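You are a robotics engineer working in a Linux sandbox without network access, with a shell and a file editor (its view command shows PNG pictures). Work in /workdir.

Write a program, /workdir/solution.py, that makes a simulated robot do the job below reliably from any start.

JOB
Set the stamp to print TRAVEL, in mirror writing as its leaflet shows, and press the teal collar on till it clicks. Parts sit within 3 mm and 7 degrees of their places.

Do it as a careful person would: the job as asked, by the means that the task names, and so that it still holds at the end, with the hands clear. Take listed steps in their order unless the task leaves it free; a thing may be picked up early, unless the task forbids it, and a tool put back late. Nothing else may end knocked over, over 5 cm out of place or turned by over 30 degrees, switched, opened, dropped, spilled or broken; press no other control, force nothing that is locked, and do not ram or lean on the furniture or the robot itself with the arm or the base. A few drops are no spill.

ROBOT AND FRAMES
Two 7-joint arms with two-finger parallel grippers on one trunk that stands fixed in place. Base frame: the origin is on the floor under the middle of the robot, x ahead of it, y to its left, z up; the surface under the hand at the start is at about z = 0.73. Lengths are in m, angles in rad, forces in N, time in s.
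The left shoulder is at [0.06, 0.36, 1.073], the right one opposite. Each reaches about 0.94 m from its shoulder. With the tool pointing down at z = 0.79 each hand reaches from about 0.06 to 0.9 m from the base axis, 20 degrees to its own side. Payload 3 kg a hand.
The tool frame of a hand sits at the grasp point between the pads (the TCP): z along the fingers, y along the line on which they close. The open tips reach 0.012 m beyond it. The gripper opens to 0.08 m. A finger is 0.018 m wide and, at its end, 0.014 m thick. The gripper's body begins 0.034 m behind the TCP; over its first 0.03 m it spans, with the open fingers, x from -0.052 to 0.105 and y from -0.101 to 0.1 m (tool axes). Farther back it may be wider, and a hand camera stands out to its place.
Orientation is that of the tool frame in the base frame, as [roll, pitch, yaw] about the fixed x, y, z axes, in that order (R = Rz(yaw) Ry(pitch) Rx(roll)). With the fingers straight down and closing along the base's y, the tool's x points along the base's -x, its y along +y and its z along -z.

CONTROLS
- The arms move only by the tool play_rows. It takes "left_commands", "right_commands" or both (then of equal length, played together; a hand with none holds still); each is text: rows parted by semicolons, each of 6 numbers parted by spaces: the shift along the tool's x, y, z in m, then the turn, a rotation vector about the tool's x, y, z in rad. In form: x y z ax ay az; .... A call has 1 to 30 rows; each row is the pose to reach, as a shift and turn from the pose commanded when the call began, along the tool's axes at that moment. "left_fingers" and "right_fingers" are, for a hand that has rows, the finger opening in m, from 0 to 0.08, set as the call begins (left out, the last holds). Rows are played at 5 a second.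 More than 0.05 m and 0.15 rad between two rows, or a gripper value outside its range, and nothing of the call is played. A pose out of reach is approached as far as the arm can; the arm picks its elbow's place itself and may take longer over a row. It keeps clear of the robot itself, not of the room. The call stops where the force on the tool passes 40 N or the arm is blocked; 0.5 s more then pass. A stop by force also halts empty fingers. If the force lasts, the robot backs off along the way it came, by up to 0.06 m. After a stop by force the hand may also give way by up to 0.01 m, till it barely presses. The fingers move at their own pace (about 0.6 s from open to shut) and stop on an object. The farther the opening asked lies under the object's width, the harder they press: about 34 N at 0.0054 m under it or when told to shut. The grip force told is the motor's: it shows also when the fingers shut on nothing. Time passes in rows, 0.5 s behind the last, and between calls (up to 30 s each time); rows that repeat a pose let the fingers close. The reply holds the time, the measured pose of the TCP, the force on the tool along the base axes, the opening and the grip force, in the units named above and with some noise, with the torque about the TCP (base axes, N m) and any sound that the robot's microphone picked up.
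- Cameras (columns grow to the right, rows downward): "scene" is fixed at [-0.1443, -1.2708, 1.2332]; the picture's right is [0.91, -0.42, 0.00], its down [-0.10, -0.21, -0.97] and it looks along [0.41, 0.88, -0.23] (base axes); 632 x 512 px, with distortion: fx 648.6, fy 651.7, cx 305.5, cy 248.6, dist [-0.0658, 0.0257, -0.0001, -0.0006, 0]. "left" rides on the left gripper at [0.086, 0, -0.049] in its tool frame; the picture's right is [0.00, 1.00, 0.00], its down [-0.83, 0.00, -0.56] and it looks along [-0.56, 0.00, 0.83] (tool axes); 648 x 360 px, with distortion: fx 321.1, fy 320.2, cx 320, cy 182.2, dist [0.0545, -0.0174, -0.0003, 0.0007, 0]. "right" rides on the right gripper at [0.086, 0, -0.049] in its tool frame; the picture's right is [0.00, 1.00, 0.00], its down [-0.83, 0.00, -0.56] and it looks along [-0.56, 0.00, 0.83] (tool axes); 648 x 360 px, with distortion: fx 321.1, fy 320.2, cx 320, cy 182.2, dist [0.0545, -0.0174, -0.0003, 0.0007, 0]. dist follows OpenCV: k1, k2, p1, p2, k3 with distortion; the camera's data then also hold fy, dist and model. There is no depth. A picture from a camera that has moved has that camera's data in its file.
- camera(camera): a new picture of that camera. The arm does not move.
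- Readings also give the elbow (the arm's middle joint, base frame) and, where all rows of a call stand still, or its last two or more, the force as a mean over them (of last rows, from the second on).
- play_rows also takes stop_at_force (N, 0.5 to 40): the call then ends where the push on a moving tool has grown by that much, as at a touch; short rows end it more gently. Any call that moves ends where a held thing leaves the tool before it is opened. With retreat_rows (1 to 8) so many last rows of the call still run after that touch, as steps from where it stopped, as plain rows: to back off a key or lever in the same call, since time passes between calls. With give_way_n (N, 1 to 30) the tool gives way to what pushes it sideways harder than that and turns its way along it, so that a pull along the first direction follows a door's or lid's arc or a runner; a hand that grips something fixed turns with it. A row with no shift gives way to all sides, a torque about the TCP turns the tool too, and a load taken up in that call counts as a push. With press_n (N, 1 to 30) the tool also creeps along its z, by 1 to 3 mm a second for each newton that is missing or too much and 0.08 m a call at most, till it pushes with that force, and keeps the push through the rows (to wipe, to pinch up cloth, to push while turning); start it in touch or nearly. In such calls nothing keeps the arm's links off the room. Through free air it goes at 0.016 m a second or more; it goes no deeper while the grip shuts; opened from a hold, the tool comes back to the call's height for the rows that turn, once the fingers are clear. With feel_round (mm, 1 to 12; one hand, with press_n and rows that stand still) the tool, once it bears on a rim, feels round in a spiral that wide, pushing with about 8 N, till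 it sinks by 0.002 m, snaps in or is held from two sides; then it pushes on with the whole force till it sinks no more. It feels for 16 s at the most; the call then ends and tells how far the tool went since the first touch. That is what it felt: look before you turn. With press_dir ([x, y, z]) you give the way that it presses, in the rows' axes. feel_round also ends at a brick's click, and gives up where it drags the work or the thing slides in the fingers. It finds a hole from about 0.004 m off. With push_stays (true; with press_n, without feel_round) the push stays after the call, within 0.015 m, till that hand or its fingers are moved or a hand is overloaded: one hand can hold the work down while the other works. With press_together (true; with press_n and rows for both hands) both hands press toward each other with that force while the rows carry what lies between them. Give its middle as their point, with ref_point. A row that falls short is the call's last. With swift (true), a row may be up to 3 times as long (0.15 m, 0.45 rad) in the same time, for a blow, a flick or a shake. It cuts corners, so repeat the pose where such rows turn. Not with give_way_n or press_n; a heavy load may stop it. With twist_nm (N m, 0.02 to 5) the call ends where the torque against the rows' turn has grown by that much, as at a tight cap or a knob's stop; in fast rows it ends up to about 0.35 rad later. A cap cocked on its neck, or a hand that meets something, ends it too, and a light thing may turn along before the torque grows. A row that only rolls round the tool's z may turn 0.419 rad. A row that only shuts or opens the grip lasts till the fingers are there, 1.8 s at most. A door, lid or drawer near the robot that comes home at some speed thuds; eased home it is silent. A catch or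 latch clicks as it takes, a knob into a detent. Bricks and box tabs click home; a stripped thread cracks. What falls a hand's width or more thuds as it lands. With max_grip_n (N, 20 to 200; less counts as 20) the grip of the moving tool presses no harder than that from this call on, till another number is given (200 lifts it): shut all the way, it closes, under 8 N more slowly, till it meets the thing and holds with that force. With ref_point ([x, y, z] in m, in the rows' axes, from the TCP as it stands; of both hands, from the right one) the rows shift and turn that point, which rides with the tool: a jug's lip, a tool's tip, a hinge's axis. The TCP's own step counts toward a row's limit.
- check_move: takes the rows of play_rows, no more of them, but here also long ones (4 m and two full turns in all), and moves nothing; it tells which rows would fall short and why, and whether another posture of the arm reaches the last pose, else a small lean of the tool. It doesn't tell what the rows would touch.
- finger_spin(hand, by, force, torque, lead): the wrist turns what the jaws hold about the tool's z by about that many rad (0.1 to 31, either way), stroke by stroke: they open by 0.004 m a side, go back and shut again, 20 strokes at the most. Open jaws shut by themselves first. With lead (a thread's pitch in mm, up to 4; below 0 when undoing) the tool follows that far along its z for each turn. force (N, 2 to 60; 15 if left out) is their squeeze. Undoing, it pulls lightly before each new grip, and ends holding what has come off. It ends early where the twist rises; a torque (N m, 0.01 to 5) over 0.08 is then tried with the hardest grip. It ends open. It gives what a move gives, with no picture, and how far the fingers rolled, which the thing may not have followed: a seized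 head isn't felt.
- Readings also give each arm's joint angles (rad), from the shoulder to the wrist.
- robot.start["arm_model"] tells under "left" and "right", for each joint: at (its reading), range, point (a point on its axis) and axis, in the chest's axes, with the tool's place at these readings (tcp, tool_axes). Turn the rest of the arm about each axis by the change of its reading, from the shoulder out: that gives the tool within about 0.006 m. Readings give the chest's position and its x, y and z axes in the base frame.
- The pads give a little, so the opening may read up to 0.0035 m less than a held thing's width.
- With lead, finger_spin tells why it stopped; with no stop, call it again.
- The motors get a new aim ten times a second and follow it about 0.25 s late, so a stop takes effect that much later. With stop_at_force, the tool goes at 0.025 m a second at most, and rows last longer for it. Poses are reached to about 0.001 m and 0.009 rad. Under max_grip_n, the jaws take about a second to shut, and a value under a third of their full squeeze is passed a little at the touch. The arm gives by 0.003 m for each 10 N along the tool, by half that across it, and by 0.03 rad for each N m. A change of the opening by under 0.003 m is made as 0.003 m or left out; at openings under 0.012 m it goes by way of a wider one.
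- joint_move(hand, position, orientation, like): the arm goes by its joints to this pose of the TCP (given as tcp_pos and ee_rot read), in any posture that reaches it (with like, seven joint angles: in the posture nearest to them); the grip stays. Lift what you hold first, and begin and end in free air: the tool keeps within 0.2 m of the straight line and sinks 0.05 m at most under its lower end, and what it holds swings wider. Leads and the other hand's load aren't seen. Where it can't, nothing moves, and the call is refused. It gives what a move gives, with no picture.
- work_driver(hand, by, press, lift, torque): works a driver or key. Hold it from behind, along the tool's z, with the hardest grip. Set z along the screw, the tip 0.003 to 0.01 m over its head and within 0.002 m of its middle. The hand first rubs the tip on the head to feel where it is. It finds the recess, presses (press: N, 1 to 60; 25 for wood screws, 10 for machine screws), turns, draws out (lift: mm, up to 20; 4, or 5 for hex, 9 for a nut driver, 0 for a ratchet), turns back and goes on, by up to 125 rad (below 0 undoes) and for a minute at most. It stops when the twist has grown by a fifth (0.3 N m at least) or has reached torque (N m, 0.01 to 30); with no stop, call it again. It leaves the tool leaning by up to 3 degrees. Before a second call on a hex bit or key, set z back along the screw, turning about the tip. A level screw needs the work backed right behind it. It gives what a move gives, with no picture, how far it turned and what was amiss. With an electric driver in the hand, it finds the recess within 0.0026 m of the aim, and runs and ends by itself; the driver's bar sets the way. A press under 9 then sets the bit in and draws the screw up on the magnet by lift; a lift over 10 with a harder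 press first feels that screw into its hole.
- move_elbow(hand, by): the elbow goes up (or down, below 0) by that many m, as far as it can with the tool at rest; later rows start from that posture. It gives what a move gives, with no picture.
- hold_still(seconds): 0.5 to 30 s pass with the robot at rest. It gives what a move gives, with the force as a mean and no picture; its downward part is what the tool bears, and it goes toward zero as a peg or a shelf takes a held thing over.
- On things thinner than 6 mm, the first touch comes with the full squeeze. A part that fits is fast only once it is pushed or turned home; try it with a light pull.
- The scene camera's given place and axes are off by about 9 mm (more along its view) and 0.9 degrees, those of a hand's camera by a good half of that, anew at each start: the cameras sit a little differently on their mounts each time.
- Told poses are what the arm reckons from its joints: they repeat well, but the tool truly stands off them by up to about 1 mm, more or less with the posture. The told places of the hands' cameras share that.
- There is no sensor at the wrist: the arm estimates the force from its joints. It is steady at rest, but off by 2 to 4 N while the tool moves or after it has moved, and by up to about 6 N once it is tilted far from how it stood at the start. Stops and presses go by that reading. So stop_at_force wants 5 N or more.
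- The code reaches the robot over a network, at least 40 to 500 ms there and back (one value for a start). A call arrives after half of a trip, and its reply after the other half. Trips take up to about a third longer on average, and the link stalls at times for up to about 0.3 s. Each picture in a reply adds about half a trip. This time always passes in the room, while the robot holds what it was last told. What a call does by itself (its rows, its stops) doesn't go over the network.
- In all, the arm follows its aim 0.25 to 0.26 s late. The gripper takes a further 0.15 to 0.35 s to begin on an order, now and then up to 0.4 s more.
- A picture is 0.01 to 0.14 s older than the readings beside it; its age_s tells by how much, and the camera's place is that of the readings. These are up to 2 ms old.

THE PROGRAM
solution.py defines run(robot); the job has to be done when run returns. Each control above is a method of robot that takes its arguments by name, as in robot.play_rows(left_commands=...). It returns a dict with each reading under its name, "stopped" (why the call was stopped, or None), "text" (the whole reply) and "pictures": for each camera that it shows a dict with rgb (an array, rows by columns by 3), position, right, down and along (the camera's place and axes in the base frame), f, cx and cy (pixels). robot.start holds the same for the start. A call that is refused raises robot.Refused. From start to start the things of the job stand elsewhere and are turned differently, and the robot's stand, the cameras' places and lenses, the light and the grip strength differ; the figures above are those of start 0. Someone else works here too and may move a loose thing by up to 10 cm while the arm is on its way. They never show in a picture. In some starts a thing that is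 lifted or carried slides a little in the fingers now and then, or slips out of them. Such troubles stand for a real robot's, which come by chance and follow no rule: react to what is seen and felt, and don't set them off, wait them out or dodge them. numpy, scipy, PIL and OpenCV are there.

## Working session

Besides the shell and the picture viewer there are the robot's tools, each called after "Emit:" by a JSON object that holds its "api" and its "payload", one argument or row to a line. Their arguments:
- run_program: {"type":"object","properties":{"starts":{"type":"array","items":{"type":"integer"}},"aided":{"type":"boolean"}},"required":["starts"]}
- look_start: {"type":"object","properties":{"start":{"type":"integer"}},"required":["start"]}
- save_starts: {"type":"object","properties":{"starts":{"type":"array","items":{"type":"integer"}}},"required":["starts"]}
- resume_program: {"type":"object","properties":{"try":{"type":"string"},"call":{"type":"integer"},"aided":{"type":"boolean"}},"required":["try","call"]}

Start 0 reads:
time_s: 0.0
left_tcp_pos: [0.3809, 0.5114, 0.993]
left_ee_rot: [-3.142, 0.0, 3.141]
left_ft_force: [0.0, 0.0, 0.0]
left_wrist_torque: [0.0, 0.0, 0.0]
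left_grip_width: 0.08
left_gripper_force: 0.1
left_joint angles: [-0.452, -0.49, 0.014, 2.78, 0.009, 0.852, -0.447]
left_elbow: [-0.0079, 0.3258, 1.391]
right_tcp_pos: [0.4078, 0.0466, 1.053]
right_ee_rot: [3.138, -0.003, 3.138]
right_ft_force: [0.0, 0.0, 0.0]
right_wrist_torque: [0.0, 0.0, 0.0]
right_grip_width: 0.08
right_gripper_force: 0.0
right_joint angles: [0.773, -0.019, 0.087, 2.14, 0.009, 1.021, 0.86]
right_elbow: [0.1097, -0.3019, 1.3901]
chest position: [-0.0002, 0.0001, 1.0728]
chest axes: [[1.0, 0.0004, 0.0], [-0.0004, 1.0, 0.0], [0.0, 0.0, 1.0]]
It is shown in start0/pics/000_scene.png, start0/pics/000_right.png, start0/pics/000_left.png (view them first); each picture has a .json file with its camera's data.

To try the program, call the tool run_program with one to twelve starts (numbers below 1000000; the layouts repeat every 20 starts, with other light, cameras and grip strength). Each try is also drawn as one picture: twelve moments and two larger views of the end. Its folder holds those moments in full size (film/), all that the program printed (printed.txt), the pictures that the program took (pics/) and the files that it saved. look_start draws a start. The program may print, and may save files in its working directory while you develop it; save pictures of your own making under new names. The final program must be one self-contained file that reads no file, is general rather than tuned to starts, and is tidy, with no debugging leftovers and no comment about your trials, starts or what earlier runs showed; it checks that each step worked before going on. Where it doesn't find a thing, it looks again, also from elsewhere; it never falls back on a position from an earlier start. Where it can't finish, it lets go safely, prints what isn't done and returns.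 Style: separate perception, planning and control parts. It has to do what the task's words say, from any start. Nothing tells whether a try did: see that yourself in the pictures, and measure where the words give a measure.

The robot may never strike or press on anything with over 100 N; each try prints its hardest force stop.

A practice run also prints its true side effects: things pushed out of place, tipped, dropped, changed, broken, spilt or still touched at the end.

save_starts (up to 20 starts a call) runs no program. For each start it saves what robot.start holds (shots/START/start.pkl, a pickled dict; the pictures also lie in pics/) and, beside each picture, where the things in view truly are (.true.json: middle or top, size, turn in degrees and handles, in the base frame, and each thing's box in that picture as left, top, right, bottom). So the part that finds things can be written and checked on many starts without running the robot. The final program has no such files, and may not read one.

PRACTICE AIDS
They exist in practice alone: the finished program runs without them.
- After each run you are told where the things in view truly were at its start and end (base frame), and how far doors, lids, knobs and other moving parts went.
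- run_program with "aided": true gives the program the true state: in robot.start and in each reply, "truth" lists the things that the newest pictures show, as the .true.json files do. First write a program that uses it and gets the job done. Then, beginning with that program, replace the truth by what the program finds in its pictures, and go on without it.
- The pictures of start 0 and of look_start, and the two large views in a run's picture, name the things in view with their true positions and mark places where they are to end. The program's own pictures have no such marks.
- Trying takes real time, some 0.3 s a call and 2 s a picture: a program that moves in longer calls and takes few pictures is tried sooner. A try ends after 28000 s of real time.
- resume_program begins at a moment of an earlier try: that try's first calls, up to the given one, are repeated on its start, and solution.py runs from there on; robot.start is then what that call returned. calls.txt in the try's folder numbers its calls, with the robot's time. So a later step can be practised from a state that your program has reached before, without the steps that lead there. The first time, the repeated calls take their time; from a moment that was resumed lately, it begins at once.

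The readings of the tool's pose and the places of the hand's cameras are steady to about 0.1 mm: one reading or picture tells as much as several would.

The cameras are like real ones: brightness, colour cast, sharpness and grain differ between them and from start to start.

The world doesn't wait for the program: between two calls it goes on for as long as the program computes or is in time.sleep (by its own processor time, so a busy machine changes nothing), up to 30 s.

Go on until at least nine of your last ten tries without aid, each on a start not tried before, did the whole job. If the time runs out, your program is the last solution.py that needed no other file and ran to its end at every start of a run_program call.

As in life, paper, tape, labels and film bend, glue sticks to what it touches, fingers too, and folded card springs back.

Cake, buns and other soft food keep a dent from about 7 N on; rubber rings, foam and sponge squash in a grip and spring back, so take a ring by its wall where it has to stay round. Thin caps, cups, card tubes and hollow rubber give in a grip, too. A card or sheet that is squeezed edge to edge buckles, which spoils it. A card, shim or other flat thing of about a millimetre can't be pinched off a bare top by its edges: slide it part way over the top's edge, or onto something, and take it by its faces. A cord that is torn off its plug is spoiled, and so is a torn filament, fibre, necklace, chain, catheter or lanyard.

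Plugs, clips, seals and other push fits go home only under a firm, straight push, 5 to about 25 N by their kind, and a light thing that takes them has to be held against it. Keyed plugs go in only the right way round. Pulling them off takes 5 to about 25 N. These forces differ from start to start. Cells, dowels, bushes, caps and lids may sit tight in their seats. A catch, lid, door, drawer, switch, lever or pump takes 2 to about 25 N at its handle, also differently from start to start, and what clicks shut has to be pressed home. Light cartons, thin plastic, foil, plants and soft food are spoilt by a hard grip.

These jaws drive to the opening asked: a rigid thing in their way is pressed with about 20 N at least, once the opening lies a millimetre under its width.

```bash
cd /workdir; ls -laR . | head -50; for f in start0/pics/*.json; do echo $f; cat $f; echo; done; nproc; free -g; python3 -c "import cv2, scipy, numpy; print(cv2.__version__, scipy.__version__, numpy.__version__)"; pip list 2>/dev/null
```

```text
.:
total 16
drwxr-xr-x  4 agent agent 4096 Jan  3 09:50 .
drwxr-xr-x 22 root  root  4096 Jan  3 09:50 ..
drwxr-xr-x  2 agent agent 4096 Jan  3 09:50 pics
drwxr-xr-x  3 agent agent 4096 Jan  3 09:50 start0

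./pics:
total 8
drwxr-xr-x 2 agent agent 4096 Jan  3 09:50 .
drwxr-xr-x 4 agent agent 4096 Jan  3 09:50 ..

./start0:
total 12
drwxr-xr-x 3 agent agent 4096 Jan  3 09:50 .
drwxr-xr-x 4 agent agent 4096 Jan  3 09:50 ..
drwxr-xr-x 2 agent agent 4096 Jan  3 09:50 pics

./start0/pics:
total 1024
drwxr-xr-x 2 agent agent   4096 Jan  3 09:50 .
drwxr-xr-x 3 agent agent   4096 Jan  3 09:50 ..
-rw-r--r-- 1 agent agent    272 Jan  1  1970 000_left.json
-rw-r--r-- 1 agent agent 279907 Jan  1  1970 000_left.png
-rw-r--r-- 1 agent agent    273 Jan  1  1970 000_right.json
-rw-r--r-- 1 agent agent 330256 Jan  1  1970 000_right.png
-rw-r--r-- 1 agent agent    279 Jan  1  1970 000_scene.json
-rw-r--r-- 1 agent agent 410994 Jan  1  1970 000_scene.png
start0/pics/000_left.json
{"position": [0.2946, 0.5111, 1.0415], "right": [-0.0015, 1.0, 0.0021], "down": [0.827, 0.0001, 0.5623], "along": [0.5623, 0.0025, -0.827], "f": 321.1, "cx": 320.0, "cy": 182.2, "fy": 320.2, "dist": [0.0545, -0.0174, -0.0003, 0.0007, 0], "model": "radial", "age_s": 0.017}
start0/pics/000_right.json
{"position": [0.3231, 0.0443, 1.1025], "right": [0.0018, 1.0, 0.005], "down": [0.8297, -0.0043, 0.5581], "along": [0.5581, 0.0032, -0.8297], "f": 321.1, "cx": 320.0, "cy": 182.2, "fy": 320.2, "dist": [0.0545, -0.0174, -0.0003, 0.0007, 0], "model": "radial", "age_s": 0.016}
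start0/pics/000_scene.json
{"position": [-0.1443, -1.2708, 1.2332], "right": [0.9064, -0.4225, 0.0], "down": [-0.0959, -0.2058, -0.9739], "along": [0.4114, 0.8827, -0.2271], "f": 648.6, "cx": 305.5, "cy": 248.6, "fy": 651.7, "dist": [-0.0658, 0.0257, -0.0001, -0.0006, 0], "model": "radial", "age_s": 0.06}
2
               total        used        free      shared  buff/cache   available
Mem:               3           0           3           0           0           3
Swap:              0           0           0
4.12.0 1.16.1 2.3.5
```

View /workdir/start0/pics/000_scene.png

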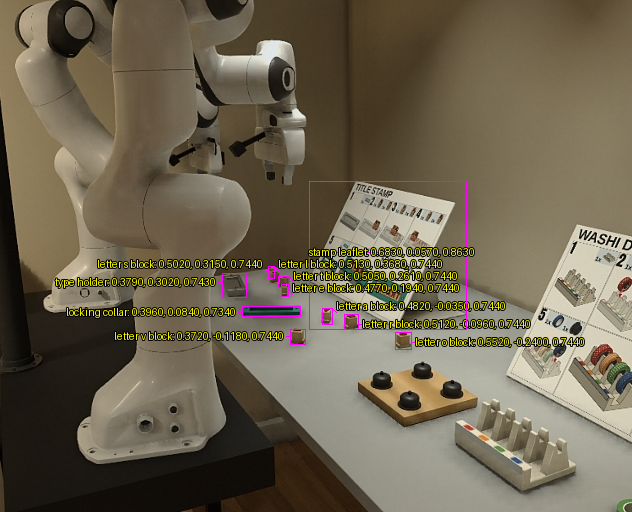

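View /workdir/start0/pics/000_right.png

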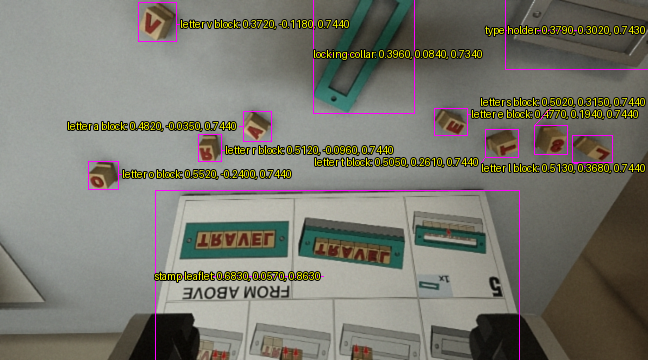

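View /workdir/start0/pics/000_left.png

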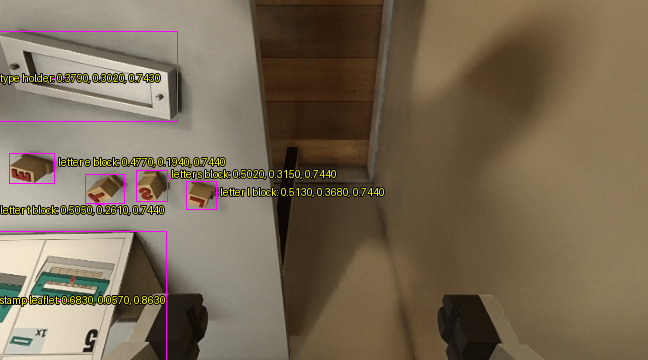

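Emit:
{"api": "save_starts", "payload": {
  "starts": [0,1,2,3,4,5,6,7,8,9,10,11,12,13,14,15,16,17,18,19]
}}

```text
shots/0: start.pkl, pics/000_scene.true.json, pics/000_right.true.json, pics/000_left.true.json
shots/1: start.pkl, pics/000_scene.true.json, pics/000_right.true.json, pics/000_left.true.json
shots/2: start.pkl, pics/000_scene.true.json, pics/000_right.true.json, pics/000_left.true.json
shots/3: start.pkl, pics/000_scene.true.json, pics/000_right.true.json, pics/000_left.true.json
shots/4: start.pkl, pics/000_scene.true.json, pics/000_right.true.json, pics/000_left.true.json
shots/5: start.pkl, pics/000_scene.true.json, pics/000_right.true.json, pics/000_left.true.json
shots/6: start.pkl, pics/000_scene.true.json, pics/000_right.true.json, pics/000_left.true.json
shots/7: start.pkl, pics/000_scene.true.json, pics/000_right.true.json, pics/000_left.true.json
shots/8: start.pkl, pics/000_scene.true.json, pics/000_right.true.json, pics/000_left.true.json
shots/9: start.pkl, pics/000_scene.true.json, pics/000_right.true.json, pics/000_left.true.json
shots/10: start.pkl, pics/000_scene.true.json, pics/000_right.true.json, pics/000_left.true.json
shots/11: start.pkl, pics/000_scene.true.json, pics/000_right.true.json, pics/000_left.true.json
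shots/12: start.pkl, pics/000_scene.true.json, pics/000_right.true.json, pics/000_left.true.json
shots/13: start.pkl, pics/000_scene.true.json, pics/000_right.true.json, pics/000_left.true.json
shots/14: start.pkl, pics/000_scene.true.json, pics/000_right.true.json, pics/000_left.true.json
shots/15: start.pkl, pics/000_scene.true.json, pics/000_right.true.json, pics/000_left.true.json
shots/16: start.pkl, pics/000_scene.true.json, pics/000_right.true.json, pics/000_left.true.json
shots/17: start.pkl, pics/000_scene.true.json, pics/000_right.true.json, pics/000_left.true.json
shots/18: start.pkl, pics/000_scene.true.json, pics/000_right.true.json, pics/000_left.true.json
shots/19: start.pkl, pics/000_scene.true.json, pics/000_right.true.json, pics/000_left.true.json
```

```bash
cd /workdir; ls shots/0 shots/0/pics; cat shots/0/pics/000_scene.true.json; echo; cat shots/0/pics/000_right.true.json; echo; python3 -c "
import pickle
s=pickle.load(open('shots/0/start.pkl','rb'))
for k,v in s.items():
    if k=='pictures':
        for c,p in v.items(): print(c,{a:(b.shape if a=='rgb' else b) for a,b in p.items()})
    else: print(k,':',v)
"
```

```text
shots/0:
pics
start.pkl

shots/0/pics:
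000_left.json
000_left.png
000_left.true.json
000_right.json
000_right.png
000_right.true.json
000_scene.json
000_scene.png
000_scene.true.json
{"time_s": 0.0, "things": [{"name": "type holder", "centre": [0.379, 0.302, 0.743], "size": [0.136, 0.048, 0.027], "yaw": 78.0, "tilt": 0, "foot_top_z": [0.73, 0.757], "box": [222, 273, 246, 297]}, {"name": "letter l block", "centre": [0.513, 0.368, 0.744], "size": [0.015, 0.028, 0.028], "yaw": 157.0, "tilt": 0, "foot_top_z": [0.73, 0.758], "box": [268, 266, 274, 278]}, {"name": "letter e block", "centre": [0.477, 0.194, 0.744], "size": [0.015, 0.028, 0.028], "yaw": -22.0, "tilt": 0, "foot_top_z": [0.73, 0.758], "box": [281, 284, 288, 296]}, {"name": "letter v block", "centre": [0.372, -0.118, 0.744], "size": [0.018, 0.028, 0.028], "yaw": 53.0, "tilt": 0, "foot_top_z": [0.73, 0.758], "box": [290, 329, 305, 344]}, {"name": "letter a block", "centre": [0.482, -0.035, 0.744], "size": [0.018, 0.028, 0.028], "yaw": 141.0, "tilt": 0, "foot_top_z": [0.73, 0.758], "box": [322, 308, 332, 324]}, {"name": "letter r block", "centre": [0.512, -0.096, 0.744], "size": [0.016, 0.028, 0.028], "yaw": -90.0, "tilt": 0, "foot_top_z": [0.73, 0.758], "box": [344, 314, 358, 329]}, {"name": "letter t block", "centre": [0.505, 0.261, 0.744], "size": [0.017, 0.028, 0.028], "yaw": -155.0, "tilt": 0, "foot_top_z": [0.73, 0.758], "box": [278, 276, 289, 287]}, {"name": "locking collar", "centre": [0.396, 0.084, 0.734], "size": [0.136, 0.046, 0.009], "yaw": -27.0, "tilt": 0, "foot_top_z": [0.73, 0.739], "box": [242, 306, 300, 316]}, {"name": "letter s block", "centre": [0.502, 0.315, 0.744], "size": [0.016, 0.028, 0.028], "yaw": -85.0, "tilt": 0, "foot_top_z": [0.73, 0.758], "box": [269, 271, 279, 283]}, {"name": "stamp leaflet", "centre": [0.683, 0.057, 0.863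], "size": [0.42, 0.193, 0.265], "yaw": -89.0, "tilt": 0, "foot_top_z": [0.73, 0.995], "box": [309, 181, 466, 329]}, {"name": "letter o block", "centre": [0.552, -0.24, 0.744], "size": [0.018, 0.028, 0.028], "yaw": -96.0, "tilt": 0, "foot_top_z": [0.73, 0.758], "box": [395, 332, 411, 349]}]}
{"time_s": 0.0, "things": [{"name": "type holder", "centre": [0.379, 0.302, 0.743], "size": [0.136, 0.048, 0.027], "yaw": 78.0, "tilt": 0, "foot_top_z": [0.73, 0.757], "box": [505, -5, 659, 69]}, {"name": "letter l block", "centre": [0.513, 0.368, 0.744], "size": [0.015, 0.028, 0.028], "yaw": 157.0, "tilt": 0, "foot_top_z": [0.73, 0.758], "box": [572, 135, 612, 162]}, {"name": "letter e block", "centre": [0.477, 0.194, 0.744], "size": [0.015, 0.028, 0.028], "yaw": -22.0, "tilt": 0, "foot_top_z": [0.73, 0.758], "box": [434, 108, 467, 135]}, {"name": "letter v block", "centre": [0.372, -0.118, 0.744], "size": [0.018, 0.028, 0.028], "yaw": 53.0, "tilt": 0, "foot_top_z": [0.73, 0.758], "box": [138, 2, 176, 41]}, {"name": "letter a block", "centre": [0.482, -0.035, 0.744], "size": [0.018, 0.028, 0.028], "yaw": 141.0, "tilt": 0, "foot_top_z": [0.73, 0.758], "box": [243, 111, 271, 141]}, {"name": "letter r block", "centre": [0.512, -0.096, 0.744], "size": [0.016, 0.028, 0.028], "yaw": -90.0, "tilt": 0, "foot_top_z": [0.73, 0.758], "box": [198, 134, 221, 161]}, {"name": "letter t block", "centre": [0.505, 0.261, 0.744], "size": [0.017, 0.028, 0.028], "yaw": -155.0, "tilt": 0, "foot_top_z": [0.73, 0.758], "box": [485, 129, 518, 157]}, {"name": "locking collar", "centre": [0.396, 0.084, 0.734], "size": [0.136, 0.046, 0.009], "yaw": -27.0, "tilt": 0, "foot_top_z": [0.73, 0.739], "box": [313, -1, 414, 113]}, {"name": "letter s block", "centre": [0.502, 0.315, 0.744], "size": [0.016, 0.028, 0.028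], "yaw": -85.0, "tilt": 0, "foot_top_z": [0.73, 0.758], "box": [534, 125, 567, 154]}, {"name": "stamp leaflet", "centre": [0.683, 0.057, 0.863], "size": [0.42, 0.193, 0.265], "yaw": -89.0, "tilt": 0, "foot_top_z": [0.73, 0.995], "box": [155, 190, 519, 367]}, {"name": "letter o block", "centre": [0.552, -0.24, 0.744], "size": [0.018, 0.028, 0.028], "yaw": -96.0, "tilt": 0, "foot_top_z": [0.73, 0.758], "box": [88, 161, 118, 189]}]}
stopped : None
text : time_s: 0.0
left_tcp_pos: [0.3809, 0.5114, 0.993]
left_ee_rot: [-3.142, 0.0, 3.141]
left_ft_force: [0.0, 0.0, 0.0]
left_wrist_torque: [0.0, 0.0, 0.0]
left_grip_width: 0.08
left_gripper_force: 0.1
left_joint angles: [-0.452, -0.49, 0.014, 2.78, 0.009, 0.852, -0.447]
left_elbow: [-0.0079, 0.3258, 1.391]
right_tcp_pos: [0.4078, 0.0466, 1.053]
right_ee_rot: [3.138, -0.003, 3.138]
right_ft_force: [0.0, 0.0, 0.0]
right_wrist_torque: [0.0, 0.0, 0.0]
right_grip_width: 0.08
right_gripper_force: 0.0
right_joint angles: [0.773, -0.019, 0.087, 2.14, 0.009, 1.021, 0.86]
right_elbow: [0.1097, -0.3019, 1.3901]
chest position: [-0.0002, 0.0001, 1.0728]
chest axes: [[1.0, 0.0004, 0.0], [-0.0004, 1.0, 0.0], [0.0, 0.0, 1.0]]
time_s : 0.0
left_tcp_pos : [0.3809, 0.5114, 0.993]
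left_ee_rot : [-3.142, 0.0, 3.141]
left_ft_force : [0.0, 0.0, 0.0]
left_wrist_torque : [0.0, 0.0, 0.0]
left_grip_width : 0.08
left_gripper_force : 0.1
left_joint angles : [-0.452, -0.49, 0.014, 2.78, 0.009, 0.852, -0.447]
left_elbow : [-0.0079, 0.3258, 1.391]
right_tcp_pos : [0.4078, 0.0466, 1.053]
right_ee_rot : [3.138, -0.003, 3.138]
right_ft_force : [0.0, 0.0, 0.0]
right_wrist_torque : [0.0, 0.0, 0.0]
right_grip_width : 0.08
right_gripper_force : 0.0
right_joint angles : [0.773, -0.019, 0.087, 2.14, 0.009, 1.021, 0.86]
right_elbow : [0.1097, -0.3019, 1.3901]
chest position : [-0.0002, 0.0001, 1.0728]
chest axes : [[1.0, 0.0004, 0.0], [-0.0004, 1.0, 0.0], [0.0, 0.0, 1.0]]
scene {'position': array([-0.1443, -1.2708,  1.2332]), 'right': array([ 0.9064, -0.4225,  0.    ]), 'down': array([-0.0959, -0.2058, -0.9739]), 'along': array([ 0.4114,  0.8827, -0.2271]), 'f': 648.6, 'cx': 305.5, 'cy': 248.6, 'fy': 651.7, 'dist': array([-0.0658,  0.0257, -0.0001, -0.0006,  0.    ]), 'model': 'radial', 'age_s': 0.06, 'rgb': (512, 632, 3)}
right {'position': array([0.3231, 0.0443, 1.1025]), 'right': array([0.0018, 1.    , 0.005 ]), 'down': array([ 0.8297, -0.0043,  0.5581]), 'along': array([ 0.5581,  0.0032, -0.8297]), 'f': 321.1, 'cx': 320.0, 'cy': 182.2, 'fy': 320.2, 'dist': array([ 0.0545, -0.0174, -0.0003,  0.0007,  0.    ]), 'model': 'radial', 'age_s': 0.016, 'rgb': (360, 648, 3)}
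left {'position': array([0.2946, 0.5111, 1.0415]), 'right': array([-0.0015,  1.    ,  0.0021]), 'down': array([8.270e-01, 1.000e-04, 5.623e-01]), 'along': array([ 0.5623,  0.0025, -0.827 ]), 'f': 321.1, 'cx': 320.0, 'cy': 182.2, 'fy': 320.2, 'dist': array([ 0.0545, -0.0174, -0.0003,  0.0007,  0.    ]), 'model': 'radial', 'age_s': 0.017, 'rgb': (360, 648, 3)}
arm_model : {'left': {'at': [-0.45291, -0.49131, 0.01326, 2.78101, 0.00803, 0.8512, -0.44646], 'range': [[-2.86234, 2.86234], [-1.72788, 1.72788], [-2.86234, 2.86234], [0.10472, 3.03687], [-2.86234, 2.86234], [-0.57596, 3.12414], [-3.64774, 2.07694]], 'point': [[0.06, 0.36, 0.0], [0.06, 0.36, 0.0], [-0.074, 0.2948, 0.2786], [-0.0082, 0.3256, 0.3175], [0.3018, 0.4733, 0.1267], [0.3018, 0.4733, 0.1267], [0.3812, 0.5113, 0.0198]], 'axis': [[0.0, 0.0, -1.0], [-0.4375, 0.8992, 0.0], [0.4242, 0.2064, -0.8817], [-0.427, 0.9042, 0.0063], [-0.6787, -0.325, 0.6586], [-0.4318, 0.902, 0.0002], [-0.0005, -0.0004, 1.0]], 'slides': [False, False, False, False, False, False, False], 'tcp': [0.3812, 0.5114, -0.0802], 'tool_axes': [[-1.0, 0.0001, -0.0004], [0.0001, 1.0, 0.0004], [0.0005, 0.0004, -1.0]]}, 'right': {'at': [0.77318, -0.01868, 0.08814, 2.13977, 0.00838, 1.02049, 0.86045], 'range': [[-2.86234, 2.86234], [-1.72788, 1.72788], [-2.86234, 2.86234], [0.10472, 3.03687], [-2.86234, 2.86234], [-0.57596, 3.12414], [-3.64774, 2.07694]], 'point': [[0.06, -0.36, 0.0], [0.06, -0.36, 0.0], [0.0558, -0.3641, 0.3159], [0.1095, -0.3015, 0.3175], [0.351, -0.0207, 0.187], [0.351, -0.0207, 0.187], [0.4082, 0.0462, 0.08]], 'axis': [[0.0, 0.0, 1.0], [-0.6984, 0.7157, 0.0], [-0.0134, -0.0131, 0.9998], [-0.7586, 0.6515, -0.0016], [0.556, 0.646, -0.523], [-0.7558, 0.6548, 0.0054], [-0.0042, 0.0034, -1.0]], 'slides': [False, False, False, False, False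, False, False], 'tcp': [0.4078, 0.0466, -0.02], 'tool_axes': [[-1.0, 0.0035, 0.0042], [0.0036, 1.0, 0.0034], [-0.0042, 0.0034, -1.0]]}}
```

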